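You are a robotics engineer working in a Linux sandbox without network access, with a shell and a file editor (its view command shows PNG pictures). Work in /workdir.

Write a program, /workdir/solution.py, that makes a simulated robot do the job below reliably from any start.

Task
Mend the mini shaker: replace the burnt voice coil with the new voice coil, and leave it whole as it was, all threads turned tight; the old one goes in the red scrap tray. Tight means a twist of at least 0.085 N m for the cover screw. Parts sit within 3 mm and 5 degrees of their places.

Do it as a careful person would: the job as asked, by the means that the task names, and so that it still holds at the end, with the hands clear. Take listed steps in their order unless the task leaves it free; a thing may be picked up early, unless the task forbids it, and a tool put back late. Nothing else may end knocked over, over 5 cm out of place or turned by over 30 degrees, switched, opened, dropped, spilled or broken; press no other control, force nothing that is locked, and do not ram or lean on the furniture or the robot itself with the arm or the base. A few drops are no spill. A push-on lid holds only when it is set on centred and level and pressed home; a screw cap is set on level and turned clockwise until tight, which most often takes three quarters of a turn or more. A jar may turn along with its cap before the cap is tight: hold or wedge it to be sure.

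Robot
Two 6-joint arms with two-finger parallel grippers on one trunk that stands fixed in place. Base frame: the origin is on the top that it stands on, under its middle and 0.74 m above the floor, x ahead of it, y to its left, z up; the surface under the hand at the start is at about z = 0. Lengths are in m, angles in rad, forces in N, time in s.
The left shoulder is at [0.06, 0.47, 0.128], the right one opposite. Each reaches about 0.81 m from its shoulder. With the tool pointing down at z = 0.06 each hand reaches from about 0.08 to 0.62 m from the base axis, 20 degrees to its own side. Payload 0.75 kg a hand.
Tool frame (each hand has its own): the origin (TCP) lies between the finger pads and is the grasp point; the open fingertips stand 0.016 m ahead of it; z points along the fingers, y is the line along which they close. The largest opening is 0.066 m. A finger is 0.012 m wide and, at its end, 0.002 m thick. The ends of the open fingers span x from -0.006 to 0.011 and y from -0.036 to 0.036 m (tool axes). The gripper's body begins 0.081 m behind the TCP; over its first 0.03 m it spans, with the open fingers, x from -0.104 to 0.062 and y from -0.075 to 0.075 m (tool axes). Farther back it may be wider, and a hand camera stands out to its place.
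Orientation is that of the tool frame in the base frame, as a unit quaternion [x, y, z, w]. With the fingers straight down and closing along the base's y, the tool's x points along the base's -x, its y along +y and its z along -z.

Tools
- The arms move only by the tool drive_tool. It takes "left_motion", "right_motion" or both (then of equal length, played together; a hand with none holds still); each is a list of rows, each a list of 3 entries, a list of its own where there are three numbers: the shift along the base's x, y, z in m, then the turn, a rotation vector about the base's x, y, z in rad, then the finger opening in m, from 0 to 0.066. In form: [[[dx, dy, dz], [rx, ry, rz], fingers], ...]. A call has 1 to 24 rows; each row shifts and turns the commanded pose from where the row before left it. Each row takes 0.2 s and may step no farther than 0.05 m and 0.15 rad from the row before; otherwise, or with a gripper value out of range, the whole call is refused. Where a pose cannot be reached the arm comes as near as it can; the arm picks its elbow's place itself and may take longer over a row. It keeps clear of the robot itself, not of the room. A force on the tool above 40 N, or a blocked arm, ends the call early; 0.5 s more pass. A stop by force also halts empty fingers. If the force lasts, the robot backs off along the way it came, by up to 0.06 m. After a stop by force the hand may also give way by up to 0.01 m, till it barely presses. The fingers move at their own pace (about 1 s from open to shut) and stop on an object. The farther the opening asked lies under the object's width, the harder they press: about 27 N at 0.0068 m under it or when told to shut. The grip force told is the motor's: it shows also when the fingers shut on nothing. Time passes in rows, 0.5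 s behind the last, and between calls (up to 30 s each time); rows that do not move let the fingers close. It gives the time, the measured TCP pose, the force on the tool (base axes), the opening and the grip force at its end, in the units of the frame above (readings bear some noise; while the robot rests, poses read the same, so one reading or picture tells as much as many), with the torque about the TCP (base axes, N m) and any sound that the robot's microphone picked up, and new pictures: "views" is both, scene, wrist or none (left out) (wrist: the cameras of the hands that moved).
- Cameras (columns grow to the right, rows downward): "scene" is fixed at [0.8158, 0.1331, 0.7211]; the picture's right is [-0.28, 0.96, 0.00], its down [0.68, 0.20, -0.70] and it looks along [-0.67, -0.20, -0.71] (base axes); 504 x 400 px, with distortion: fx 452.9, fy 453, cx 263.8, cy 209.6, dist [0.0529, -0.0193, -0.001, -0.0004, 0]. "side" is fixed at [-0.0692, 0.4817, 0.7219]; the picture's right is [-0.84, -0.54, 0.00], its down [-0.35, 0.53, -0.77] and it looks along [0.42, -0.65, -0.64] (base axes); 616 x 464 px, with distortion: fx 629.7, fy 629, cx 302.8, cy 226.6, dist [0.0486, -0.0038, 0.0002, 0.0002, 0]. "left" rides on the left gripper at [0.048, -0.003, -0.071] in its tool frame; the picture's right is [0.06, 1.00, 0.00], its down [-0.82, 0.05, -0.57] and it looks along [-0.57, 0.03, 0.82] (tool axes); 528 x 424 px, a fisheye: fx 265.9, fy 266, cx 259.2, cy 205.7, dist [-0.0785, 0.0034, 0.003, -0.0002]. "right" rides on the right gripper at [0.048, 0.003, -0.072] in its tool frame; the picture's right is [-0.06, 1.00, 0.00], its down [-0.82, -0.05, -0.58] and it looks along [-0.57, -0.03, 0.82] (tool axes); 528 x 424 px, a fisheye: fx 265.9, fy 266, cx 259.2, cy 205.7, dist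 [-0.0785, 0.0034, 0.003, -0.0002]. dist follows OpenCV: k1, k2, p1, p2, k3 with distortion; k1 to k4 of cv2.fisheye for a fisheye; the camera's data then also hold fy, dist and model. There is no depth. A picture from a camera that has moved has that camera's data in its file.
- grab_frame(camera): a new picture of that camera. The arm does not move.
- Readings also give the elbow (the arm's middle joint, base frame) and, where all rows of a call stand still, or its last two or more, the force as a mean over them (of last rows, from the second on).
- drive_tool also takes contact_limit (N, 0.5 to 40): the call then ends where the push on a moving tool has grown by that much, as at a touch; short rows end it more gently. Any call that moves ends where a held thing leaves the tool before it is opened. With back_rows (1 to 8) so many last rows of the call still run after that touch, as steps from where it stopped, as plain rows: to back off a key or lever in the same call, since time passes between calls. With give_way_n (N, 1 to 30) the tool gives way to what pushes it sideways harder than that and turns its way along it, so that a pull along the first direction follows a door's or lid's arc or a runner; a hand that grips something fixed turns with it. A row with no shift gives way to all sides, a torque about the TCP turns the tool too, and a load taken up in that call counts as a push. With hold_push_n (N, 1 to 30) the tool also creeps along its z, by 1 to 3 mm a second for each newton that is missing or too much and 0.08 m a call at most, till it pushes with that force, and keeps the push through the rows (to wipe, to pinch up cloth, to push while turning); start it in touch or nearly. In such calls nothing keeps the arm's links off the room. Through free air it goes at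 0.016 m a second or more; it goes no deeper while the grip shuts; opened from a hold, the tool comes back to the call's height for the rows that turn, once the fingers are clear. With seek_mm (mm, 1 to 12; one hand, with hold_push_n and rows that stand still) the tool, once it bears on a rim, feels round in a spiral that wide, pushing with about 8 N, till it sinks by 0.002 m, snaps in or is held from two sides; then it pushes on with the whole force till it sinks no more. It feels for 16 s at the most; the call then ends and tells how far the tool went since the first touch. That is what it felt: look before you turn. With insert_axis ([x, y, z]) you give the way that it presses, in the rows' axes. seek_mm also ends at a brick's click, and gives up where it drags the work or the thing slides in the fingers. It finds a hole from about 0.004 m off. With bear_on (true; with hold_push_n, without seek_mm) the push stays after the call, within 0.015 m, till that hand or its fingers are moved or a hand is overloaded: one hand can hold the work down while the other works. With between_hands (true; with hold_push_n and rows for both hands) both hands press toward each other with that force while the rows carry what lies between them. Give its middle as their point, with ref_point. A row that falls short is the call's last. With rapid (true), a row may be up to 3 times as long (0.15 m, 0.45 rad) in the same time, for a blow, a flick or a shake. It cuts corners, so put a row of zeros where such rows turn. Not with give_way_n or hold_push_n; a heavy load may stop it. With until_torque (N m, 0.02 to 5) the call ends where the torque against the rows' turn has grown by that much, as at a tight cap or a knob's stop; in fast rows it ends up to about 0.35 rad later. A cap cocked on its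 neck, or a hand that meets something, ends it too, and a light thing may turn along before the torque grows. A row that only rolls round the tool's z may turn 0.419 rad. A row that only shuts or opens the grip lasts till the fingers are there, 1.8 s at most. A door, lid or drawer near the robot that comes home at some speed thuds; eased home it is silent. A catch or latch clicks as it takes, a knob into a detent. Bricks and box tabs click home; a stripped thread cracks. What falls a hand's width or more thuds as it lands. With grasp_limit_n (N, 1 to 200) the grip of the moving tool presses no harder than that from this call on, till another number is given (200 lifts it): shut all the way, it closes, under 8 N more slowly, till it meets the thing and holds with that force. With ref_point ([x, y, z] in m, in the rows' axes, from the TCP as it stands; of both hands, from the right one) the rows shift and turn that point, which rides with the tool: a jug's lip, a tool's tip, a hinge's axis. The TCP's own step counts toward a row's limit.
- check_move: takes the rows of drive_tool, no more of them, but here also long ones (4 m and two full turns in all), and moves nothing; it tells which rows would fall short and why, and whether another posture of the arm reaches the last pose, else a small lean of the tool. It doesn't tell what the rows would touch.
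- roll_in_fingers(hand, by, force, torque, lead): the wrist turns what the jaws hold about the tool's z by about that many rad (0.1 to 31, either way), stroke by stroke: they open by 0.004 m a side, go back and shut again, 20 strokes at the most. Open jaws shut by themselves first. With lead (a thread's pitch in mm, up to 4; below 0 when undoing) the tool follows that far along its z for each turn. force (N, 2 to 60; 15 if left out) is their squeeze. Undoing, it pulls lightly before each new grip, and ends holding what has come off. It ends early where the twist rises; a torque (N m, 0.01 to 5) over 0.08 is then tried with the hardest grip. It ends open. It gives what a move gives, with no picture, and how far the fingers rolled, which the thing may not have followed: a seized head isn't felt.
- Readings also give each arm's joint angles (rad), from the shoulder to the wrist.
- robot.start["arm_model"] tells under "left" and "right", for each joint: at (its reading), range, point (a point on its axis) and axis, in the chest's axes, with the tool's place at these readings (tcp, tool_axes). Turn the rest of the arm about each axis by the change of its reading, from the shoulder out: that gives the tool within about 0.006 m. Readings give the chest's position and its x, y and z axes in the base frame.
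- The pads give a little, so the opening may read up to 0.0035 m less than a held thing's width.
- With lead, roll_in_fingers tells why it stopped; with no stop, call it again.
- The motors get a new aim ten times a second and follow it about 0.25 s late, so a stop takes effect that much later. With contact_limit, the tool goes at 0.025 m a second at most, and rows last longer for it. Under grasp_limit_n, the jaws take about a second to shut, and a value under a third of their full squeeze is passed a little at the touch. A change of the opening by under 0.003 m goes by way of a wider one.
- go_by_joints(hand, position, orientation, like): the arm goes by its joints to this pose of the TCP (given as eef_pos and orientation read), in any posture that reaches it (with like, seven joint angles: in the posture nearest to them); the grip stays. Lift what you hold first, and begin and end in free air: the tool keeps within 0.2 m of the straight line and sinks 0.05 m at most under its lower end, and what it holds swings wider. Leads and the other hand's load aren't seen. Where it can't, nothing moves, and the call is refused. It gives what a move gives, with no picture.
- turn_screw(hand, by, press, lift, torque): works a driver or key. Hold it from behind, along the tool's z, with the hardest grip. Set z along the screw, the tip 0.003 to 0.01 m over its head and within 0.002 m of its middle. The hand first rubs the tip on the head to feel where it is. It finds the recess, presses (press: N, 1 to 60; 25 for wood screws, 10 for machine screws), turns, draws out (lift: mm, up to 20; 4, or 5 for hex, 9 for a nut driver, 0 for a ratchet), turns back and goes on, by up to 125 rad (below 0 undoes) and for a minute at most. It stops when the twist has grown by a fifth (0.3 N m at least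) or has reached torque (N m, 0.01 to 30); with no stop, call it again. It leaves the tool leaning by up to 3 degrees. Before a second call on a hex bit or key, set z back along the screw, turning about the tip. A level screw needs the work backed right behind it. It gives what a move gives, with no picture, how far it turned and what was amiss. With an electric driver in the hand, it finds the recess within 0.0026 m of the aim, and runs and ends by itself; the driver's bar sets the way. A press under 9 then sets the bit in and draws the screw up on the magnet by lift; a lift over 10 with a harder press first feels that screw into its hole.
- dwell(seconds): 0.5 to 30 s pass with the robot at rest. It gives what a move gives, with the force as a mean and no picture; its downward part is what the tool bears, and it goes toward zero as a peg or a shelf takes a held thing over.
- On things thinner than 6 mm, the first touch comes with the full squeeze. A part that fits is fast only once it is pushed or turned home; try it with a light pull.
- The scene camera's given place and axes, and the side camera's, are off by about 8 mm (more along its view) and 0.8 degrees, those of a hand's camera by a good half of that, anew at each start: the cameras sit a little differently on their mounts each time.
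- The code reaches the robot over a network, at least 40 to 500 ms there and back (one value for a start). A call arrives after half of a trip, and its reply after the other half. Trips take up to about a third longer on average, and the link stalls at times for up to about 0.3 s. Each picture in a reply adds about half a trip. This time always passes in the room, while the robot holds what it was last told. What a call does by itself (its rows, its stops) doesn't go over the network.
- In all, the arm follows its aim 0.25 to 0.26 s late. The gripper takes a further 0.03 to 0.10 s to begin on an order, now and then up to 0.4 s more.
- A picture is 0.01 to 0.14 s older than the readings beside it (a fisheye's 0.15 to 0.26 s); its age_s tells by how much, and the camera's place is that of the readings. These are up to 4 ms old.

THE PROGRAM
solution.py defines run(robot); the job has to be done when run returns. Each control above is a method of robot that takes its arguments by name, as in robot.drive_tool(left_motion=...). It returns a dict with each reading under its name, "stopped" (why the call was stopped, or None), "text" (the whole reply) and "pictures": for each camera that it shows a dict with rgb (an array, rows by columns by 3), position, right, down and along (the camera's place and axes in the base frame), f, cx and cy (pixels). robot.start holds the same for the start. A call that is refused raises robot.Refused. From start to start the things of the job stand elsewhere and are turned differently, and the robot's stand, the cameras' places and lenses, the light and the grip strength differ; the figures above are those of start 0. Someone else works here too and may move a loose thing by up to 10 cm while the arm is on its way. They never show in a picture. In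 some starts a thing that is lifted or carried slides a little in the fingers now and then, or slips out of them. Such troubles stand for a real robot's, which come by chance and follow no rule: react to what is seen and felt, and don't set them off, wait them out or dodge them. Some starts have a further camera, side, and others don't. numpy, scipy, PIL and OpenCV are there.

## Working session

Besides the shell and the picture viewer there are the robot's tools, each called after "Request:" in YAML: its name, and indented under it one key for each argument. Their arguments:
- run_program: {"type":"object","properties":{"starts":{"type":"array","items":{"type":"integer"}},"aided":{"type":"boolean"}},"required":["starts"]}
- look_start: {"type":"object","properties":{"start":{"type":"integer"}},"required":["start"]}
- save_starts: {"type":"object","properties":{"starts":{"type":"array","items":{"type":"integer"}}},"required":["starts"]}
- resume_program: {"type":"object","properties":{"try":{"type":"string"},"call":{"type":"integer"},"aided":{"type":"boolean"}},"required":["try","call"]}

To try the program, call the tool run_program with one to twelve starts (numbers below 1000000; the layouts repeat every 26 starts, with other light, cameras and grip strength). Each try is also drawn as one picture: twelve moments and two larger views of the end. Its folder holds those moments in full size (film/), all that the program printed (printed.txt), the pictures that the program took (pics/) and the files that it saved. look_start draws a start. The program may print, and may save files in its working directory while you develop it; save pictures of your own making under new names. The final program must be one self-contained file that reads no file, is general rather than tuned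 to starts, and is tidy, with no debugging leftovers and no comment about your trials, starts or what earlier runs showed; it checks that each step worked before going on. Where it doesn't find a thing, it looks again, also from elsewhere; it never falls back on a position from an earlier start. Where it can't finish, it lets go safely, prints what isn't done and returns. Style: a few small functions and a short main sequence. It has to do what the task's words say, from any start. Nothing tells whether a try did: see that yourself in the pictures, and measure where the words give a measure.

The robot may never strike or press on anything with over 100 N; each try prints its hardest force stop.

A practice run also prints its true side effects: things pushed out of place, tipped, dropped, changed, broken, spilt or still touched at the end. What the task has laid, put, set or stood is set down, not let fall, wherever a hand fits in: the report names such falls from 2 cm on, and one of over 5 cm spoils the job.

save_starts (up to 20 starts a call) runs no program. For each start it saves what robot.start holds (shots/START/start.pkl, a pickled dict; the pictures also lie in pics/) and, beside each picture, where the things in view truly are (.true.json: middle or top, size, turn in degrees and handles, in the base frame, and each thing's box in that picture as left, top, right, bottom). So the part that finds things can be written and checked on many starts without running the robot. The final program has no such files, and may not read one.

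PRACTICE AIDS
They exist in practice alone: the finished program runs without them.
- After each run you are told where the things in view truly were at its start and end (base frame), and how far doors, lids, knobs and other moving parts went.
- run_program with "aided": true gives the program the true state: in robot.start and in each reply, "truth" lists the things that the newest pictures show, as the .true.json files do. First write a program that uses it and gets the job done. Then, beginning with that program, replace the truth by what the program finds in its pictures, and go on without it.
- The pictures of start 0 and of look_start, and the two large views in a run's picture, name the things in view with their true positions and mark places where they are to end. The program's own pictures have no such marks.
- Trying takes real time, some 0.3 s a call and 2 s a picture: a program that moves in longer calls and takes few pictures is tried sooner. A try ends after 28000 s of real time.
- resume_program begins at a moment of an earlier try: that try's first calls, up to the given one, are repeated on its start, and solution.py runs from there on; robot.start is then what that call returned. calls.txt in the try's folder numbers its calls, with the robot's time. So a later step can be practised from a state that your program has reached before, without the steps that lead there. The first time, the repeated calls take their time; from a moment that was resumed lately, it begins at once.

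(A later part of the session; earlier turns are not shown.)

```bash
cd /workdir; cat src/vis.py src/models.py
```

```text
# ---------------------------------------------------------------- pictures

MAT = (0.55, 0.65, 0.55)  # every picture is scaled so that the bench mat has this colour
CONTRAST = np.array([[0.4, 0.4, 0.4], [-1.2, 2.4, -1.2], [0.8, 0.0, -0.8]])  # brightness, greenness, warmth


def mat_colour(rgb):
    lit = rgb[rgb[..., 1] > 0.2]
    green = lit[:, 1] / np.maximum(lit[:, ::2].max(1), 0.05)
    return np.median(lit[np.abs(green - np.percentile(green, 85)) < 0.04], axis=0)


class View:
    """One picture of a hand's fisheye camera; frame is the camera's pose in the base frame."""

    def __init__(self, picture):
        raw = np.asarray(picture["rgb"])[:, :, :3].astype(np.float32) / 255
        self.rgb = raw * (MAT / mat_colour(cv2.blur(raw, (5, 5))[::3, ::3])).astype(np.float32)
        self.glare = (raw[..., 1] > 0.97) & (raw.min(2) > 0.8)
        axes = np.array([picture["right"], picture["down"], picture["along"]], float).T
        self.frame = self.told = pose(picture["position"], Rotation.from_matrix(axes).as_matrix())
        self.focal = np.array([picture["f"], picture.get("fy", picture["f"])])
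        self.centre = np.array([picture["cx"], picture["cy"]])
        self.dist = np.array(picture.get("dist", np.zeros(4)), float)
        rows, columns = np.indices(self.glare.shape)
        self.hidden = np.hypot(columns - self.centre[0], rows - self.centre[1]) > 0.97 * self.focal[0]

    def bend(self, angle):
        return angle * (1 + sum(k * angle ** (2 * i + 2) for i, k in enumerate(self.dist)))

    def pixels(self, points):
        """Where points given in the camera's own axes show."""
        aside = np.maximum(np.hypot(points[..., 0], points[..., 1]), 1e-9)
        radius = self.bend(np.minimum(np.arctan2(aside, points[..., 2]), 1.6))
        return points[..., :2] * (radius / aside)[..., None] * self.focal + self.centre

    def project(self, points):
        return self.pixels(apply(inv(self.frame), points))

    def rays(self, pixels):
        """The directions of pixels in the camera's own axes."""
        flat = (np.asarray(pixels, float) - self.centre) / self.focal
        radius = np.maximum(np.linalg.norm(flat, axis=-1), 1e-9)
        table = np.linspace(0, 1.6, 800)
        angle = np.interp(radius, self.bend(table), table)
        return np.concatenate([flat * (np.sin(angle) / radius)[..., None], np.cos(angle)[..., None]], -1)

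    def on_level(self, pixels, height):
        """Where the rays of pixels meet the level plane at that height."""
        rays = self.rays(pixels) @ self.frame[:3, :3].T
        reach = (height - self.frame[2, 3]) / np.minimum(rays[..., 2], -0.02)
        return self.frame[:3, 3] + rays * reach[..., None]

    def sample(self, pixels, image=None):
        image = self.rgb if image is None else image
        flat = np.asarray(pixels, np.float32).reshape(-1, 2)
        planes = image.reshape(image.shape[:2] + (-1,))
        values = [ndimage.map_coordinates(planes[..., i], flat[:, ::-1].T, order=1, mode="nearest")
                  for i in range(planes.shape[2])]
        return np.stack(values, -1).reshape(np.shape(pixels)[:-1] + image.shape[2:])

    def shows(self, pixels):
        column, row = np.moveaxis(np.round(pixels).astype(int), -1, 0)
        height, width = self.hidden.shape
        inside = (column > 0) & (column < width - 1) & (row > 0) & (row < height - 1)
        return inside & ~self.hidden[row.clip(0, height - 1), column.clip(0, width - 1)]


# ---------------------------------------------------------------- models and their fit to a picture


class Drum:
    """An upright cylinder of a model, with a bore if it is a ring; tones are (top, side, bore's wall)."""

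    def __init__(self, x, y, radius, low, high, tones, bore=0.0):
        self.middle, self.radius, self.bore = np.array([x, y]), radius, bore
        self.low, self.high, self.tones = low, high, tones

    def span(self, eye, rays, radius):
        """Where rays enter and leave the endless cylinder of that radius."""
        start = eye[:2] - self.middle
        a = np.maximum((rays[:, :2] ** 2).sum(1), 1e-12)
        b = rays[:, :2] @ start
        square = b * b - a * (start @ start - radius ** 2)
        root = np.sqrt(np.maximum(square, 0))
        return np.where(square > 0, (-b - root) / a, np.inf), np.where(square > 0, (-b + root) / a, -np.inf)

    def hit(self, eye, rays):
        """The distance along each ray, and which of the tones it meets."""
        levels = (np.array([[self.low], [self.high]]) - eye[2]) / np.where(rays[:, 2] == 0, 1e-9, rays[:, 2])
        enter, leave = self.span(eye, rays, self.radius)
        face = (enter > levels.min(0)).astype(int)
        enter, leave = np.maximum(enter, levels.min(0)), np.minimum(leave, levels.max(0))
        if self.bore:
            hole_in, hole_out = self.span(eye, rays, self.bore)
            through = (enter > hole_in) & (enter < hole_out)
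            enter, face = np.where(through, hole_out, enter), np.where(through, 2, face)
        return np.where((enter < leave) & (enter > 0), enter, np.inf), face

    def edges(self, eye, spacing):
        """Points on the rims and outlines, and the direction of the edge at each."""
        points, along = [], []
        for radius in filter(None, (self.radius, self.bore)):
            angles = np.linspace(0, 2 * np.pi, int(np.clip(2 * np.pi * radius / spacing, 16, 100)), endpoint=False)
            out = np.c_[np.cos(angles), np.sin(angles), 0 * angles]
            for height in (self.low, self.high):
                points.append(np.r_[self.middle, height] + radius * out)
                along.append(np.cross(UP, out))
        towards = eye[:2] - self.middle
        count = int((self.high - self.low) / spacing)
        if count and np.hypot(*towards) > 1.1 * self.radius:
            for sign in (-1, 1):
                angle = np.arctan2(towards[1], towards[0]) + sign * np.arccos(self.radius / np.hypot(*towards))
                foot = self.middle + self.radius * np.array([np.cos(angle), np.sin(angle)])
                points.append(np.c_[np.tile(foot, (count, 1)), np.linspace(self.low, self.high, count + 2)[1:-1]])
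                along.append(np.tile(UP, (count, 1)))
        return np.vstack(points), np.vstack(along)


class Slab:
    """An upright box of a model; tones are (top, side)."""

    def __init__(self, x, y, half_x, half_y, low, high, tones, yaw=0.0):
        self.corners = np.array([[x - half_x, y - half_y, low], [x + half_x, y + half_y, high]])
        self.tones, self.turn = tones, rot(UP * yaw)

    def hit(self, eye, rays):
        rays = rays @ self.turn
        walls = (self.corners[:, None] - eye @ self.turn) / np.where(rays == 0, 1e-9, rays)
        enter, leave = walls.min(0).max(1), walls.max(0).min(1)
        return np.where((enter < leave) & (enter > 0), enter, np.inf), (walls.min(0).argmax(1) < 2).astype(int)

    def edges(self, eye, spacing):
        points, along = [], []
        for axis in (0, 1):
            ends = self.corners[:, axis]
            run = np.linspace(*ends, int((ends[1] - ends[0]) / spacing / 2) + 2)[1:-1]
            for across in self.corners[:, 1 - axis]:
                for height in self.corners[:, 2]:
                    line = np.full((len(run), 3), height)
                    line[:, axis], line[:, 1 - axis] = run, across
                    points.append(line)
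                    along.append(np.tile(np.eye(3)[axis], (len(run), 1)))
        return np.vstack(points) @ self.turn.T, np.vstack(along) @ self.turn.T


class Bar:
    """A box of a model with rounded edges, all of one tone."""

    def __init__(self, height, halves, radius, tone):
        self.middle, self.core, self.radius, self.tones = UP * height, np.array(halves) - radius, radius, (tone,)
        ball = unit(np.random.default_rng(0).normal(size=(1500, 3)))
        self.skin = self.middle + self.core * np.sign(ball) + radius * ball

    def hit(self, eye, rays):
        near = self.middle
        for _ in range(20):
            reach = ((near - eye) * rays).sum(1)
            passing = eye + rays * reach[:, None]
            near = np.clip(passing, self.middle - self.core, self.middle + self.core)
        inside = self.radius ** 2 - ((passing - near) ** 2).sum(1)
        return np.where((inside > 0) & (reach > 0), reach - np.sqrt(np.abs(inside)), np.inf), np.zeros(len(rays), int)

    def edges(self, eye, spacing):
        seen = Rotation.align_vectors([UP], [self.middle - eye])[0].apply(self.skin - eye)
        loop = self.skin[ConvexHull(seen[:, :2] / seen[:, 2:]).vertices]
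        loop = np.vstack([loop, loop[0]])
        run = np.r_[0, np.cumsum(np.linalg.norm(np.diff(loop, axis=0), axis=1))]
        stops = np.linspace(0, run[-1], 80, endpoint=False)
        along = lambda ahead: np.array([np.interp(stops + ahead, run, column) for column in loop.T]).T
        return along(0), unit(along(0.0004) - along(-0.0004))


def trace(scene, rays):
    """For rays from the camera into a scene of (solids, pose in the camera's axes): the depth, tone and owner met."""
    depth, owner = np.full(len(rays), np.inf), np.full(len(rays), -1)
    tone = np.tile(MAT, (len(rays), 1))
    for index, (solids, frame) in enumerate(scene):
        eye, local = inv(frame)[:3, 3], rays @ frame[:3, :3]
        for solid in solids:
            reach, face = solid.hit(eye, local)
            nearer = reach < depth
            depth[nearer], owner[nearer] = reach[nearer], index
            tone[nearer] = np.array(solid.tones, float)[face[nearer]]
    return depth, tone, owner


def outline(view, solids, frame, others, spacing=0.002):
    """The model's edges that should show: their points, pixels, normals in the picture and change of tone."""
    parts = [solid.edges(inv(frame)[:3, 3], spacing) for solid in solids]
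    points, along = (np.vstack(column) for column in zip(*parts))
    seen = apply(frame, points)
    pixels = view.pixels(seen)
    normals = unit(view.pixels(apply(frame, points + 1e-4 * along)) - pixels)[:, ::-1] * [1, -1]
    scene = [(solids, frame)] + list(others)
    depth = trace(scene, unit(seen))[0]
    keep = (depth > np.linalg.norm(seen, axis=1) - 0.0008) & view.shows(pixels + 3 * normals) & view.shows(pixels - 3 * normals)
    index = np.flatnonzero(keep)
    probes = pixels[index] + np.array([-2.2, -0.3, 0.3, 2.2])[:, None, None] * normals[index]
    tones = trace(scene, view.rays(probes.reshape(-1, 2)))[1].reshape(4, -1, 3)
    near, across, far = np.linalg.norm(np.diff(tones, axis=0) @ CONTRAST.T, axis=2)
    good = (near + far < 0.25 * across) & (across > 0.2)
    return points[index[good]], pixels[index[good]], normals[index[good]], (tones[2] - tones[1])[good]


def find_edges(view, pixels, normals, change, reach):
    """How far along its normal each edge truly lies, and its strength as a share of the expected one."""
    steps = np.arange(-reach - 2, reach + 2.01, 0.5)
    where = pixels[:, None] + steps[None, :, None] * normals[:, None]
    change = change @ CONTRAST.T
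    profile = np.einsum("nsc,nc->ns", view.sample(where) @ CONTRAST.T, change / (change ** 2).sum(1, keepdims=True))
    slope = ndimage.gaussian_filter1d(profile, 1.4, axis=1, order=1, mode="nearest") * 7
    slope[~view.shows(where)] = 0
    peak = 4 + (np.minimum(slope, 0.9 + 0.1 * slope) * np.exp(-0.35 * (steps / reach) ** 2))[:, 4:-4].argmax(1)
    rows = np.arange(len(peak))
    for _ in range(2):
        peak = np.clip(peak + slope[rows[:, None], peak[:, None] + [-1, 0, 1]].argmax(1) - 1, 1, len(steps) - 2)
    before, at, after = (slope[rows, peak + k] for k in (-1, 0, 1))
    shift = np.clip(0.5 * (before - after) / np.minimum(before - 2 * at + after, -1e-9), -1, 1)
    return steps[peak] + 0.5 * shift, at


def fit_pose(view, solids, frame, spread, centre, riders, others):
    """Fits a model, whose pose in the camera's axes is about frame, to the picture's edges.

    spread tells how far the pose may be off, along and about the axes of centre, a frame within the model.
    The riders move with it and the others stand still; both may hide parts of it. Gives the pose and the share of the expected edges that were found there.
    """
    step = np.zeros(6)
    placed = lambda step: frame @ centre @ pose(step[:3], rot(step[3:])) @ inv(centre)
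    prior = np.diag(1 / np.square(spread))
    widest = np.clip(2 * max(spread[:3]) * view.focal[0] / np.linalg.norm((frame @ centre)[:3, 3]), 4, 16)
    for reach in np.r_[np.geomspace(widest, 2, 3 + int(widest > 8)), 2]:
        scene = others + [(shape, placed(step) @ local) for shape, local in riders]
        points, pixels, normals, change = outline(view, solids, placed(step), scene)
        if len(points) < 12:
            return frame, 0.0
        offset, strength = find_edges(view, pixels, normals, change, reach)
        misfit = lambda step: ((view.pixels(apply(placed(step), points)) - pixels) * normals).sum(1) - offset
        slopes = np.array([(misfit(step + 1e-6 * axis) + offset) / 1e-6 for axis in np.eye(6)]).T
        slopes = np.c_[slopes, -change.mean(1)]
        begin, bloom = step.copy(), 0.0
        for width in np.array([3, 2, 1.4, 1, 1]) * max(0.4, reach / 6):
            residual = slopes @ np.r_[step - begin, bloom] - offset
            weight = (strength > 0.25) / (1 + (residual / width) ** 2) / (2 * width) ** 2
            normal = slopes.T @ (slopes * weight[:, None]) + np.diag(np.r_[np.diag(prior), 1 / 0.3 ** 2])
            pull = slopes.T @ (weight * residual) + np.r_[prior @ step, (bloom - 0.3) / 0.3 ** 2]
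            update = np.linalg.solve(normal, pull)
            step, bloom = step - update[:6], bloom - update[6]
    return placed(step), np.mean((strength > 0.25) & (np.abs(residual) < 0.8))


# ---------------------------------------------------------------- the things of the job

WHITE, PALE, BLACK, VOID = (.85, .85, .85), (.45, .5, .45), (.19, .18, .19), (.05, .05, .05)
SLATE, NAVY, STEEL, GREY = (.3, .36, .43), (.11, .16, .18), (.78, .76, .74), (.48, .5, .5)
BRASS, DULL_BRASS, COPPER, DULL_COPPER = (.8, .63, .23), (.47, .34, .08), (.86, .58, .24), (.42, .22, .05)
BURNT, SOOT, RED = (.2, .15, .13), (.1, .08, .06), (.62, .26, .22)
ORANGE, DULL_ORANGE, WOOD, DULL_WOOD = (.75, .38, .15), (.5, .22, .07), (.88, .8, .58), (.6, .52, .33)
FOUND, SURE = 0.6, 0.7  # the share of a thing's edges that must show where it is expected, and anywhere else
SCREW_X, DOWEL_Y, HEAD_TOP, KEY_TIP, SIDES = 0.044, 0.041, 0.0805, 0.008, (1, -1)

# The shaker's parts are modelled where they sit in it: z from the bench up, x along the line of the screws.
BODY = [Slab(0, 0, 0.0601, 0.0601, 0, 0.0083, (BLACK, BLACK)),
        Drum(0, 0, 0.036, 0.008, 0.062, (SLATE, NAVY, VOID), 0.018),
        Drum(0, 0, 0.0362, 0.062, 0.067, (STEEL, NAVY, SOOT), 0.0307),
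        Drum(0, 0, 0.0181, 0.008, 0.043, (VOID, VOID)), Drum(0, 0, 0.0108, 0.043, 0.058, (STEEL, VOID))]
BODY += [Drum(s * SCREW_X, 0, 0.0085, 0.008, 0.067, (SLATE, NAVY, VOID), 0.003) for s in SIDES]
BODY += [Drum(s * SCREW_X, 0, 0.0031, 0.008, 0.06, (VOID, VOID)) for s in SIDES]
BODY += [Drum(0, s * DOWEL_Y, 0.007, 0.047, 0.067, (SLATE, NAVY)) for s in SIDES]
COVER = [Drum(0, 0, 0.0361, 0.067, 0.075, (WHITE, PALE, PALE), 0.0113),
         Drum(0, 0, 0.018, 0.075, 0.091, (WHITE, WHITE, BLACK), 0.0113)]
COVER += [Drum(s * SCREW_X, 0, 0.00925, 0.067, 0.075, (WHITE, PALE)) for s in SIDES]
COVER += [Drum(0, s * DOWEL_Y, 0.0071, 0.067, 0.073, (WHITE, PALE)) for s in SIDES]
SCREW = [Drum(0, 0, 0.0048, 0.075, HEAD_TOP, (VOID, VOID)), Drum(0, 0, 0.003, 0.06, 0.075, (VOID, VOID))]
RING = [Drum(0, 0, 0.0291, 0.062, 0.0668, (BRASS, DULL_BRASS, DULL_BRASS), 0.0239),
        Drum(0, 0, 0.0101, 0.062, 0.0823, (BRASS, DULL_BRASS, SOOT), 0.0067)]
RING += [Slab(0.017, 0, 0.0075, 0.003, 0.062, 0.0665, (BRASS, DULL_BRASS), k * np.pi / 3) for k in range(6)]
TRAY = [Slab(0, 0, 0.069, 0.054, 0, 0.004, (RED, RED))]
TRAY += [Slab(s * 0.0675, 0, 0.0025, 0.055, 0, 0.03, (RED, RED)) for s in SIDES]
TRAY += [Slab(0, s * 0.0525, 0.07, 0.0025, 0, 0.03, (RED, RED)) for s in SIDES]
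KEY = [Bar(0.1008, (0.036, 0.008, 0.0092), 0.0056, ORANGE), Drum(0, 0, 0.0069, 0.073, 0.097, (ORANGE, DULL_ORANGE)),
       Drum(0, 0, 0.0027, KEY_TIP, 0.09, (VOID, VOID))]
HOLDER = [Drum(0, 0, 0.012, 0.008, 0.04, (WOOD, DULL_WOOD, DULL_WOOD), 0.004), Drum(0, 0, 0.035, 0, 0.008, (GREY, GREY))]


def coil_shape(light, dull, stem):
    return [Drum(0, 0, 0.0162, 0.0455, 0.058, (light, dull)), Drum(0, 0, 0.0145, 0.043, 0.0625, (light, light)),
            Drum(0, 0, 0.0059, 0.0625, 0.103, (light, stem))]


def warm(least, most):
    """A test for the strong colours between two hues, where 0 is red and 1 is yellow."""
    def test(rgb):
        red, green, blue = np.moveaxis(rgb, -1, 0)
        hue = (green - blue) / np.maximum(red - blue, 1e-3)
        return (hue > least) & (hue < most) & (red - blue > 0.25 * (red + blue + 0.1))
    return test


def dark(rgb):
    return (rgb.max(-1) < 0.45) & (rgb[..., 0] < rgb[..., 1] + 0.1)


def white(rgb):
    return (rgb.min(-1) > 0.62) & (rgb[..., 1] < 1.07 * np.maximum(rgb[..., 0], rgb[..., 2]))


class Placed:
    """A frame that rides on its carrier: a hand, a thing, or (None) the bench."""

    def __init__(self, local=None, carrier=None):
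        self.local, self.carrier = local, carrier

    @property
    def at(self):
        if self.local is None or self.carrier is None:
            return self.local
        return None if self.carrier.at is None else self.carrier.at @ self.local

    def on(self, carrier):
        """Its frame within that of the carrier, if it rides on that; else None."""
        if self is carrier:
            return np.eye(4)
        if self.carrier is carrier:
            return self.local
        below = self.carrier.on(carrier) if isinstance(self.carrier, Placed) else None
        return None if below is None else below @ self.local

    def set(self, frame, carrier=None):
        local = frame if carrier is None else inv(carrier.at) @ frame
        self.local, self.carrier = pose(local[:3, 3], rot(rotvec(local))), carrier


class Thing(Placed):
    """foot and top are heights in its model; it looks the same after a turn by period (0: after any turn).

    The fingers take it at the height pinch, where it is width wide. It meets its seat at gate above its place there.
    """

    def __init__(self, name, solids, colour, foot, top, period=0.0, pinch=0.0, width=0.0, gate=0.0):
        super().__init__()
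        self.name, self.solids, self.fallen, self.colour, self.period = name, solids, solids, colour, period
        self.foot, self.top, self.middle = foot, top, (foot + top) / 2
        self.pinch, self.width, self.opening, self.gate = pinch, width, width + 0.018, gate
        self.skin = np.vstack([solid.edges(UP, 0.004)[0] for solid in solids])
        self.radius = np.hypot(*self.skin[:, :2].T).max()
        self.stances = [upright(-UP * foot, yaw) for yaw in np.arange(0, period - 0.01, np.pi / 12)] or [pose(-UP * foot)]

    def point(self, height=None):
        """The point of its axis at that height, or its middle."""
        return apply(self.at, UP * (self.middle if height is None else height))

    @property
    def tilt(self):
        return np.arccos(np.clip(self.at[2, 2], -1, 1))


def voice_coil(name, light, dull, colour):
    coil = Thing(name, coil_shape(light, dull, dull), colour, 0.043, 0.103, pinch=0.085, width=0.0107, gate=0.019)
    coil.fallen = coil_shape(light, dull, light)
    lying = pose(UP * 0.0123, rot([0, 1.795, 0])) @ pose(-UP * 0.0735)
    coil.stances += [upright((0, 0, 0), yaw) @ lying for yaw in np.arange(24) * np.pi / 12]
    return coil


def patches(view, colour):
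    """The convex outlines of the picture's patches of a colour, singly and in close groups."""
    mask, hulls = colour(cv2.blur(view.rgb, (3, 3))) & ~view.hidden, {}
    for spread in (1, 7):
        labels = ndimage.label(ndimage.binary_dilation(mask, iterations=spread))[0] * mask
        for label, pixels in ndimage.value_indices(labels, ignore_value=0).items():
            hull = cv2.convexHull(np.float32(pixels[::-1]).T.copy())
            if cv2.contourArea(hull) > 60:
                hulls[hull.tobytes()] = hull
    return hulls.values()


def guesses(view, thing):
    """Poses in which the thing, standing on the bench, would just cover a patch of its colour; the best first."""
    skin = np.vstack([solid.edges(UP, 0.006)[0] for solid in thing.solids if thing.colour(np.array(solid.tones[0]))])
    found = []

    def middle(hull):
        moments = cv2.moments(hull)
        return view.on_level(np.array([moments["m10"], moments["m01"]]) / max(moments["m00"], 1), skin[:, 2].mean() - thing.foot)

    for patch in patches(view, thing.colour):
        for stance in thing.stances:
            frame = pose(middle(patch) * [1, 1, 0]) @ stance
            for _ in range(3):
                drawn = cv2.convexHull(np.float32(view.project(apply(frame, skin))))
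                frame = pose(middle(patch) - middle(drawn)) @ frame
            common = cv2.intersectConvexConvex(patch, drawn)[0]
            found.append((common / (cv2.contourArea(patch) + cv2.contourArea(drawn) - common), frame))
    return [frame for overlap, frame in sorted(found, key=lambda entry: -entry[0]) if overlap > 0.55]
```

```bash
cd /workdir; cat src/hand.py src/bench.py
```

```text
# ---------------------------------------------------------------- one hand

WIDE = 0.066
FIRM, STRETCH = 0.565, 0.602  # how far the wrist is taken from the shoulder for fine work, and at most
FINGER = np.array([[.03, .05, -.028], [.01718, .0212, -.0285], [.00853, .00033, .01647], [-.00131, -.00008, .01544],
                   [-.02719, .00722, -.05456]])  # a shut finger's outline as the camera sees it, in the tool frame
GIRTH = np.array([[-.0165, -.002, .009, .003], [.028, -.018, .018, .022], [.055, -.028, .03, .05], [.058, -.028, .07, .075],
                  [.079, -.028, .07, .075], [.081, -.104, .07, .075]])  # behind the TCP: least x, most x, a finger's thickness
PAD = np.array([0.003, 0.0, 0.009])  # the point between the pads that is put on a thing
ROLL = np.eye(6)[5]
PLAY = np.array([0.001, 0.0115, 0.006, 0.0, 0.0, 0.0])  # half the joints' dead bands


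class Trouble(Exception):
    pass


class Hand:
    """An arm with its camera. Poses are true ones: the readings, corrected by what the camera has seen."""

    def __init__(self, robot, side):
        self.robot, self.side = robot, side
        self.chain = Chain(robot.start, side)
        self.offsets, self.fix = np.zeros(6), np.eye(4)
        self.wrist = apply(inv(self.chain.tool), self.chain.points[4])
        self.sag, self.play, self.grip = np.zeros(6), PLAY, WIDE
        self.read(robot.start)
        self.command = self.chain.forward(self.q)
        self.mount = self.told_mount = inv(self.command) @ View(robot.start["pictures"][side]).told
        self.mounts = []  # what each picture says of the mount, until the hand is calibrated

    def read(self, reply):
        self.reply, self.width = reply, reply[self.side + "_gripper_width"]
        self.q = np.array(reply[self.side + "_joint angles"])[self.chain.used]
        tool, jacobian = self.chain.jacobian(self.q)
        self.twist = -tool[:3, 2] @ reply[self.side + "_wrist_torque"]  # against a clockwise turn
        miss = np.array(reply[self.side + "_eef_pos"]) - tool[:3, 3]
        self.q += jacobian[:3].T @ np.linalg.solve(jacobian[:3] @ jacobian[:3].T + 0.1 * np.eye(3), miss)
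        return reply

    @property
    def at(self):
        return self.fix @ self.chain.forward(self.q + self.offsets)

    @property
    def slack(self):
        """How far each joint's command is ahead of the joint, its sag aside."""
        return self.chain.inverse(self.command, self.q) - self.q - self.sag

    def heading(self, point):
        return np.arctan2(*(np.asarray(point) - self.chain.shoulder)[1::-1])

    def distance(self, point):
        return np.hypot(*(np.asarray(point) - self.chain.shoulder)[:2])

    def joints_for(self, target, seed=None, stretch=STRETCH):
        """The joint readings at which the tool is truly at target, or None if it can't get there."""
        target = inv(self.fix) @ target
        if np.linalg.norm(apply(target, self.wrist) - self.chain.shoulder) > stretch:
            return None
        if seed is None:
            seed = np.array([self.heading(target[:3, 3]) * self.chain.axes[0, 2], 0.3, 1.1, 0.0, 1.6, 0.0])
        q = self.chain.inverse(target, seed + self.offsets)
        if q is None:
            return None
        q = wrap(q - self.offsets)
        return q if (q > self.chain.limits[:, 0] + 0.04).all() and (q < self.chain.limits[:, 1] - 0.04).all() else None

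    def reaches(self, *targets, stretch=STRETCH):
        return all(self.joints_for(target, stretch=stretch) is not None for target in targets)

    def leaning(self, target, pivot=None, stretch=STRETCH):
        """Target, leant outward about pivot as little as the arm needs to get there; None if that is too much."""
        pivot = target[:3, 3] if pivot is None else pivot
        axis = rot(UP * self.heading(pivot)) @ [0, -1, 0]
        leant = (turned(target, pivot, axis * lean) for lean in np.arange(0, 0.8, 0.025))
        return next((frame for frame in leant if self.reaches(raised(frame, 0.004), frame, stretch=stretch)), None)

    def jump(self, target):
        """Goes by the joints, which also makes the commanded pose a known one."""
        self.command = target
        like = np.insert(self.joints_for(target), 2, 0.0)
        self.read(self.robot.go_by_joints(hand=self.side, position=target[:3, 3].tolist(), like=like.tolist(),
                                          orientation=Rotation.from_matrix(target[:3, :3]).as_quat().tolist()))

    def drive(self, steps, grip=None, **options):
        self.grip = self.grip if grip is None else grip
        rows = [[step[:3].tolist(), step[3:].tolist(), float(self.grip)] for step in steps]
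        reply = self.read(self.robot.drive_tool(**{self.side + "_motion": rows}, **options))
        for step in steps:
            self.command = nudge(self.command, step)
        if reply["stopped"]:
            self.command = self.chain.forward(self.q)
        return reply["stopped"]

    def send(self, aims, grip=None, **options):
        """Commands the joints along aims. Gives what stopped it, if anything."""
        frames = [self.command] + [self.chain.forward(q + self.sag) for q in aims]
        return self.drive([gap(after, before) for before, after in zip(frames, frames[1:])], grip, **options)

    def roll(self, angle, step=0.41, **options):
        count = int(np.ceil(abs(angle) / step))
        return self.drive([np.r_[0, 0, 0, self.command[:3, 2] * angle / count]] * count, **options)

    def open_to(self, grip, **options):
        self.drive([np.zeros(6)], grip, **options)
        return self.width

    def move(self, target, stride=0.03, grip=None, free=True, wiggle=True):
        """A straight move, with each joint's dead band taken up first. Through free air, it learns the joints' sag."""
        goal = None if target is None else self.joints_for(target)
        if goal is None:
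            raise Trouble(f"a place is out of the {self.side} hand's reach")
        begin, roll = self.at, ROLL * (goal - self.q)
        whole = gap(self.fix @ self.chain.forward(goal - roll + self.offsets), begin)
        count = int(1 + max(np.linalg.norm(whole[:3]) / stride, (np.linalg.norm(whole[3:]) + abs(roll[5])) / 0.11))
        path, aims, slack = [self.q], [], self.slack
        for k in range(1, count + 1):
            q = self.joints_for(nudge(begin, whole * k / count), path[-1] - roll * (k - 1) / count)
            path.append(path[-1] + (goal - path[-1]) / (count + 1 - k) if q is None else q + roll * k / count)
            change = path[-1] - path[-2]
            slack = np.where(np.abs(change) > 0.0006 / count, np.sign(change) * self.play, np.clip(slack, -self.play, self.play))
            aims += [path[0] + slack] * (k == 1) + [path[-1] + slack]
        aims += [aims[-1] + 0.03 * ROLL, aims[-1]] * wiggle
        for first in range(0, len(aims), 24):
            if self.send(aims[first:first + 24], grip):
                raise Trouble(f"the {self.side} hand was {self.reply['stopped']}")
        if free:
            self.learn(self.q - path[0], slack)

    def learn(self, change, slack):
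        """Puts the dead bands right after a move: a long one shifts them, a short one only the edge that it met."""
        moved = (np.sign(change) == np.sign(slack)) & (np.abs(change) > 0.003)
        side = np.sign(np.where(moved, slack, self.slack))
        error = self.slack - np.where(moved, slack, np.clip(self.slack, -self.play, self.play))
        if np.abs(change[1:3]).max() > 0.1:
            self.sag = self.sag + error
        else:
            self.sag, self.play = self.sag + error / 2, np.clip(self.play + side * error / 2, 0, 2 * PLAY)

    def relax(self, grip=None, rows=1):
        self.send([self.q] * rows, grip)

    def trim(self, target):
        """Takes out a small sideways miss with the wrist alone, whose joints have next to no dead band."""
        weight = np.array([1, 1, 0.1, 0.02, 0.02, 0.02])
        jacobian = self.chain.jacobian(self.q + self.offsets)[1][:, 3:] * weight[:, None]
        aim = self.q + np.r_[0, 0, 0, np.linalg.lstsq(jacobian, gap(target, self.at) * weight, rcond=None)[0]]
        self.send([aim, aim + 0.03 * ROLL, aim])
        self.sag[3:] += self.slack[3:]

    def settle(self, target, aside=0.0004, height=0.001, tries=7):
        for _ in range(tries):
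            miss = gap(target, self.at)
            if abs(miss[2]) > height or np.hypot(*miss[:2]) > 0.003 or np.linalg.norm(miss[3:]) > 0.02:
                self.move(target, 0.01)
            elif np.hypot(*miss[:2]) > aside or np.abs(self.slack).max() > 0.005:
                self.trim(target)
            else:
                break

    def lower(self, target, give=0.002):
        """Sinks towards target in short steps, till it trails by give or is well past. Gives the height that is left."""
        left = lambda: self.at[2, 3] - target[2, 3]
        for height in np.arange(left() - give, -0.008, -give):
            self.move(raised(target, height), free=False, wiggle=False)
            if left() - height > give:
                break
        return left()

    def fingers(self, opening=None):
        """The two fingers' outlines in the tool frame."""
        half = FINGER + [0, (self.width if opening is None else opening) / 2, 0]
        return [half * [1, sign, 1] for sign in (-1, 1)]

    def look(self):
        view = View(self.robot.grab_frame(camera=self.side)["pictures"][self.side])
        self.q = self.chain.inverse(view.told @ inv(self.told_mount), self.q)
        if self.mounts is not None:
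            self.mounts.append(self.find_mount(view))
            self.mount = max(self.mounts, key=lambda found: found[1])[0]
        return self.mask(view)

    def mask(self, view):
        """Gives the picture its true pose, and marks what the fingers hide."""
        view.frame = self.at @ self.mount
        cover = np.zeros(view.hidden.shape, np.uint8)
        for finger, edge in zip(self.fingers(), (-99, 999)):
            line = np.vstack([np.linspace(a, b, 8) for a, b in zip(finger, finger[1:])])
            line = view.pixels(apply(inv(self.mount), line))
            corners = np.vstack([line, [line[-1, 0], 999], [edge, 999], [edge, line[0, 1]]])
            cv2.fillPoly(cover, [np.round(corners).astype(np.int32)], 1)
        view.hidden |= ndimage.binary_dilation(cover, iterations=2)
        return view

    def find_mount(self, view):
        """Where the camera truly sits on the hand, from the open fingers' edges; and the share of them found."""
        runs = [(1, 0.15, 0.92, 14), (2, 0.18, 0.82, 10), (3, 0.04, 0.7, 18)]
        points, along = [], []
        for finger, sign in zip(self.fingers(), (-1, 1)):
            for k, begin, end, count in runs:
                points.append(finger[k] + np.linspace(begin, end, count)[:, None] * (finger[k + 1] - finger[k]))
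                along.append(np.tile(sign * unit(finger[k + 1] - finger[k]), (count, 1)))
        points, along, step = np.vstack(points), np.vstack(along), np.zeros(6)
        seen = lambda step, points: view.pixels(apply(inv(nudge(self.told_mount, step)), points))
        for reach in (32, 20, 12, 6, 3, 2):
            pixels = seen(step, points)
            normals = unit(seen(step, points + 1e-4 * along) - pixels)[:, ::-1] * [1, -1]
            offset, strength = find_edges(view, pixels, normals, np.full((len(points), 3), -0.4), reach)
            misfit = lambda step: np.r_[(((seen(step, points) - pixels) * normals).sum(1) - offset) * (strength > 0.4),
                                        step / np.repeat([0.004, 0.005], 3) * 0.15]
            result = least_squares(misfit, step, loss="cauchy", f_scale=max(0.4, reach / 5), x_scale=1e-3)
            step = result.x
        return nudge(self.told_mount, step), np.mean((strength > 0.4) & (np.abs(result.fun[:-6]) < 0.7))

    def calibrate(self, sightings, anchor):
        """Finds the joints' offsets from sightings (joint readings, pose in the camera's axes) of one level thing.

        With an anchor, the hand's poses are then reckoned so that the thing stands there. Gives the thing's pose.
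        """
        middle, sightings = pose(UP * 0.06), [(q, self.mount @ seen) for q, seen in sightings]
        spot = lambda values: upright([values[6], values[7], 0], values[8])

        def misfit(values):
            misses = [gap(self.chain.forward(q + values[:6]) @ seen @ middle, spot(values) @ middle) for q, seen in sightings]
            return np.r_[(misses / np.repeat([0.0007, 0.006], 3)).ravel(), values[:6] / 0.03]

        first = self.chain.forward(sightings[0][0]) @ sightings[0][1]
        values = least_squares(misfit, np.r_[self.offsets, first[:2, 3], yaw_of(first)], loss="soft_l1", x_scale=0.01).x
        self.offsets = values[:6]
        self.fix = np.eye(4) if anchor is None else anchor @ inv(spot(values))
        return self.fix @ spot(values)


# ---------------------------------------------------------------- finding things and getting about

ROUGH = np.array([0.012, 0.012, 0.012, 0.06, 0.06, 0.15])  # how far off a pose may be before a picture is fitted
FRESH = np.array([0.005, 0.005, 0.005, 0.02, 0.02, 0.08])
CLOSE = np.array([0.0015, 0.0015, 0.0007, 0.003, 0.003, 0.02])
SLID = np.array([0.004, 0.0007, 0.003, 0.02, 0.06, 0.03])  # likewise, in the fingers and in the tool's axes
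SLANTED = np.array([0.005, 0.005, 0.005, 0.12, 0.12, 0.12])  # likewise, for a thing that doesn't stand upright
OVER = 0.14  # at this height an empty hand passes over everything
LOOKOUTS = [(0.2, 0.4), (0.2, 0.13), (0.29, 0.1), (0.37, 0.13), (0.36, 0.34)]  # for the left hand; the first is also its rest
GROUND = np.moveaxis(np.mgrid[0.05:0.48:0.005, -0.5:0.5:0.005, 0:1][..., 0], 0, -1)


def vantage(hand, point, distance, swing=0.0, pitch=0.0):
    """A tool pose from which the hand's camera has the point in plain view."""
    back = hand.mount[:3, 3] + max(distance, OVER + 0.073 - point[2]) * np.array([-0.26, 0, 0.966])
    return hand.leaning(hanging(point, hand.heading(point) + swing, pitch) @ pose(-back), point)


def lookout(hand, x, y):
    return hanging([x, y * np.sign(hand.chain.shoulder[1]), 0.25])


def bare_mat(view):
    """Which cells of GROUND show as bare mat."""
    pixels = view.project(GROUND)
    shade = view.sample(pixels, cv2.blur(view.rgb, (3, 3))) / MAT
    plain = (shade.max(-1) < 1.13 * shade.min(-1)) & (shade[..., 1] > 0.45)
    return view.shows(pixels) & (plain | (view.sample(pixels, view.glare.astype(np.float32)) > 0.5))


class Bench:
    """The two hands, and what they have seen of the things."""

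    def __init__(self, robot):
        self.right, self.left = self.hands = [Hand(robot, side) for side in ("right", "left")]
        self.shaker = Thing("shaker", BODY, dark, 0.0, 0.076, np.pi)
        self.cover = Thing("cover", COVER, white, 0.067, 0.091, np.pi, pinch=0.0855, width=0.0355, gate=0.016)
        self.ring = Thing("flexure ring", RING, warm(0.62, 0.95), 0.062, 0.0823, np.pi / 3, 0.077, 0.0181, gate=0.041)
        self.old_coil = voice_coil("burnt coil", BURNT, SOOT, dark)
        self.new_coil = voice_coil("new coil", COPPER, DULL_COPPER, warm(0.15, 0.9))
        self.tray = Thing("scrap tray", TRAY, warm(-0.3, 0.2), 0.0, 0.03, np.pi)
        self.key = Thing("hex key", KEY, warm(0.2, 0.6), 0.0, 0.11, np.pi, pinch=0.1005, width=0.0148, gate=0.032)
        self.holder = Thing("key's holder", HOLDER, None, 0.0, 0.04)
        self.screws = [Thing("cover screw", SCREW, dark, 0.06, HEAD_TOP) for _ in SIDES]
        for part in (self.cover, self.ring, self.old_coil):
            part.local, part.carrier = np.eye(4), self.shaker
        for screw, side in zip(self.screws, SIDES):
            screw.local, screw.carrier = pose([side * SCREW_X, 0, 0]), self.cover
        self.holder.local, self.holder.carrier = np.eye(4), self.key
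        self.things = [self.shaker, self.cover, self.ring, self.old_coil, self.new_coil, self.tray, self.key,
                       self.holder] + self.screws
        self.busy, self.bare = None, None

    def fit(self, view, thing, frame, spread, axes=np.eye(3)):
        """The thing's pose near frame as the picture has it, and the share of its edges that show there."""
        camera, solids, riders, others = inv(view.frame), thing.fallen if frame[2, 2] < 0.5 else thing.solids, [], []
        for other in self.things:
            if other is self.cover and other.carrier is thing:
                solids = solids + other.solids
            elif other.on(thing) is not None:
                riders += [(other.solids, other.on(thing))] * (other is not thing)
            elif other.at is not None:
                others.append((other.solids, camera @ other.at))
        if frame[2, 2] < 0.9 and thing.carrier is None:
            spread = np.maximum(spread, SLANTED)
        centre = inv(frame) @ pose(apply(frame, UP * thing.middle), axes)
        fitted, share = fit_pose(view, solids, camera @ frame, spread, centre, riders, others)
        return view.frame @ fitted, share

    def track(self, view, thing, spread=FRESH, axes=np.eye(3)):
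        """Whether the thing shows about where it was; if so, its pose is put right."""
        frame, share = self.fit(view, thing, thing.at, spread, axes)
        if share > FOUND:
            thing.set(frame, thing.carrier)
        return share > FOUND

    def spot(self, view, thing, spread=FRESH):
        """Whether the thing shows anywhere in the picture; if so, its pose is put right."""
        frames = [frame for frame in guesses(view, thing) if self.plausible(view, thing, frame)]
        frame, share = max((self.fit(view, thing, frame, spread) for frame in frames[:6]), key=lambda fit: fit[1], default=(None, 0))
        if share > FOUND / 2:
            frame, share = self.fit(view, thing, frame, spread)
        if share > SURE:
            if thing.period and thing.at is not None:
                frame = frame @ upright((0, 0, 0), thing.period * round((yaw_of(thing.at) - yaw_of(frame)) / thing.period))
            thing.set(frame)
        return share > SURE

    def plausible(self, view, thing, frame):
        """Whether the thing, at frame, would be on the working part of the bench and in plain view."""
        point, others = apply(frame, UP * thing.middle), [(other.solids, inv(view.frame) @ other.at) for other in self.around(thing)]
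        return 0.03 < point[0] < 0.52 and abs(point[1]) < 0.6 and min(hand.distance(point) for hand in self.hands) > 0.14 \
            and unit(view.frame[:3, 3] - point)[2] > 0.6 and view.shows(view.project(apply(frame, thing.skin))).mean() > 0.75 \
            and np.isinf(trace(others, unit(apply(inv(view.frame), [point])))[0][0])

    def around(self, carrier):
        """The things of known place that neither are the carrier nor ride on it."""
        return [thing for thing in self.things if thing.at is not None and thing.on(carrier) is None]

    def held(self, hand):
        return next((thing for thing in self.things if thing.carrier is hand), None)

    def clear(self, tool, opening, taken):
        """Whether a gripper at that pose keeps off the bench and off everything but the thing that it takes."""
        points = np.vstack([apply(thing.at, thing.skin) for thing in self.around(taken)] + [GROUND.reshape(-1, 3) - 0.002 * UP])
        x, y, z = apply(inv(tool), points).T
        least, most, thick = (np.interp(-z, GIRTH[:, 0], column) for column in GIRTH.T[1:])
        beyond = np.abs(y) - opening / 2
        return not np.any((z < 0.018) & (z > -0.15) & (x > least - 0.003) & (x < most + 0.003) & (beyond < thick + 0.003)
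                          & ((beyond > -0.012) | (z < -0.05)))

    def go(self, hand, target, grip=None):
        """Takes the hand to target, over whatever stands in the way and with the other hand at rest."""
        if self.busy not in (None, hand):
            self.rest(self.busy)
        self.busy = hand
        if target is None:
            raise Trouble(f"a place is out of the {hand.side} hand's reach")
        step = gap(target, hand.at)
        if np.hypot(*step[:2]) > 0.012 or np.linalg.norm(step[3:]) > 0.2:
            height = self.headroom(hand, target)
            for frame, opening in ((hand.at, None), (target, grip)):
                if frame[2, 3] < height - 0.003:
                    hand.move(hand.leaning(raised(frame, height - frame[2, 3])), grip=opening, wiggle=False)
        hand.move(target, grip=grip)

    def rest(self, hand):
        self.busy = hand
        self.go(hand, lookout(hand, *LOOKOUTS[0]))
        self.busy = None

    def headroom(self, hand, target):
        """How high the tool has to pass on its way to target."""
        held = self.held(hand)
        if held is None:
            return OVER
        way, top = np.linspace(hand.at[:2, 3], target[:2, 3], 20), 0.04
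        for thing in self.around(hand):
            if np.linalg.norm(way - thing.point()[:2], axis=1).min() < thing.radius + 0.1:
                top = max(top, thing.point(thing.top)[2])
        return top + 0.02 + max(hand.at[2, 3] - apply(held.at, held.skin)[:, 2].min(), 0.017)

    def views(self, hands):
        """Pictures from each lookout of these hands in turn."""
        for hand in hands:
            for place in LOOKOUTS:
                self.go(hand, lookout(hand, *place), WIDE)
                yield hand.look()

    def nearest(self, thing):
        return sorted(self.hands, key=lambda hand: hand.distance(thing.point()))

    def inspect(self, thing, hand):
        """A close picture that shows the thing where it was, or near there; None if there is none."""
        for swing in (0.0, 0.9, -0.9, 0.0):
            self.go(hand, vantage(hand, thing.point(thing.top), 0.12 + thing.radius / 2, swing), WIDE)
            view = hand.look()
            if self.track(view, thing):
                return view
            self.spot(view, thing)
        return None

    def find(self, thing, hand=None):
        """Gets a good look at the thing, seeking it over the bench if it isn't where it was."""
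        lookouts = self.views(self.hands if thing.at is None else self.nearest(thing))
        while thing.at is None or not self.inspect(thing, hand or self.nearest(thing)[0]):
            if not any(self.spot(view, thing) for view in lookouts):
                raise Trouble(f"the {thing.name} can't be found")

    def survey(self):
        """Looks over the whole bench, for the loose things and for bare mat."""
        self.bare, missing = np.zeros(GROUND.shape[:2], bool), [self.key, self.tray, self.new_coil]
        for view in self.views(self.hands):
            self.bare |= bare_mat(view)
            missing = [thing for thing in missing if not self.spot(view, thing)]

    def wake(self):
        """Finds the shaker, and each hand's own errors from pictures of it."""
        for hand in self.hands:
            hand.jump(lookout(hand, *LOOKOUTS[0]))
        if not any(self.spot(view, self.shaker, ROUGH) for view in self.views(self.hands)):
            raise Trouble("the shaker can't be found")
        anchor = None
        for hand in self.nearest(self.shaker):
            anchor = self.calibrate(hand, anchor)

    def calibrate(self, hand, anchor):
        sightings = []
        for stand in [(0.25, 0, 0), (0.26, 0, 0.5), (0.19, 1.2, 0), (0.19, -1.2, 0), (0.16, 0, 0)] * 2:
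            self.go(hand, vantage(hand, self.shaker.point(0.07), *stand), WIDE)
            view = hand.look()
            if (sightings and self.track(view, self.shaker, 2 * FRESH)) or self.spot(view, self.shaker, ROUGH):
                sightings.append((hand.q, inv(view.frame) @ self.shaker.at))
                self.shaker.set(hand.calibrate(sightings, anchor))
            if len(sightings) == 5:
                hand.mounts = None
                return self.shaker.at
        raise Trouble(f"the {hand.side} hand's camera can't make out the shaker")
```

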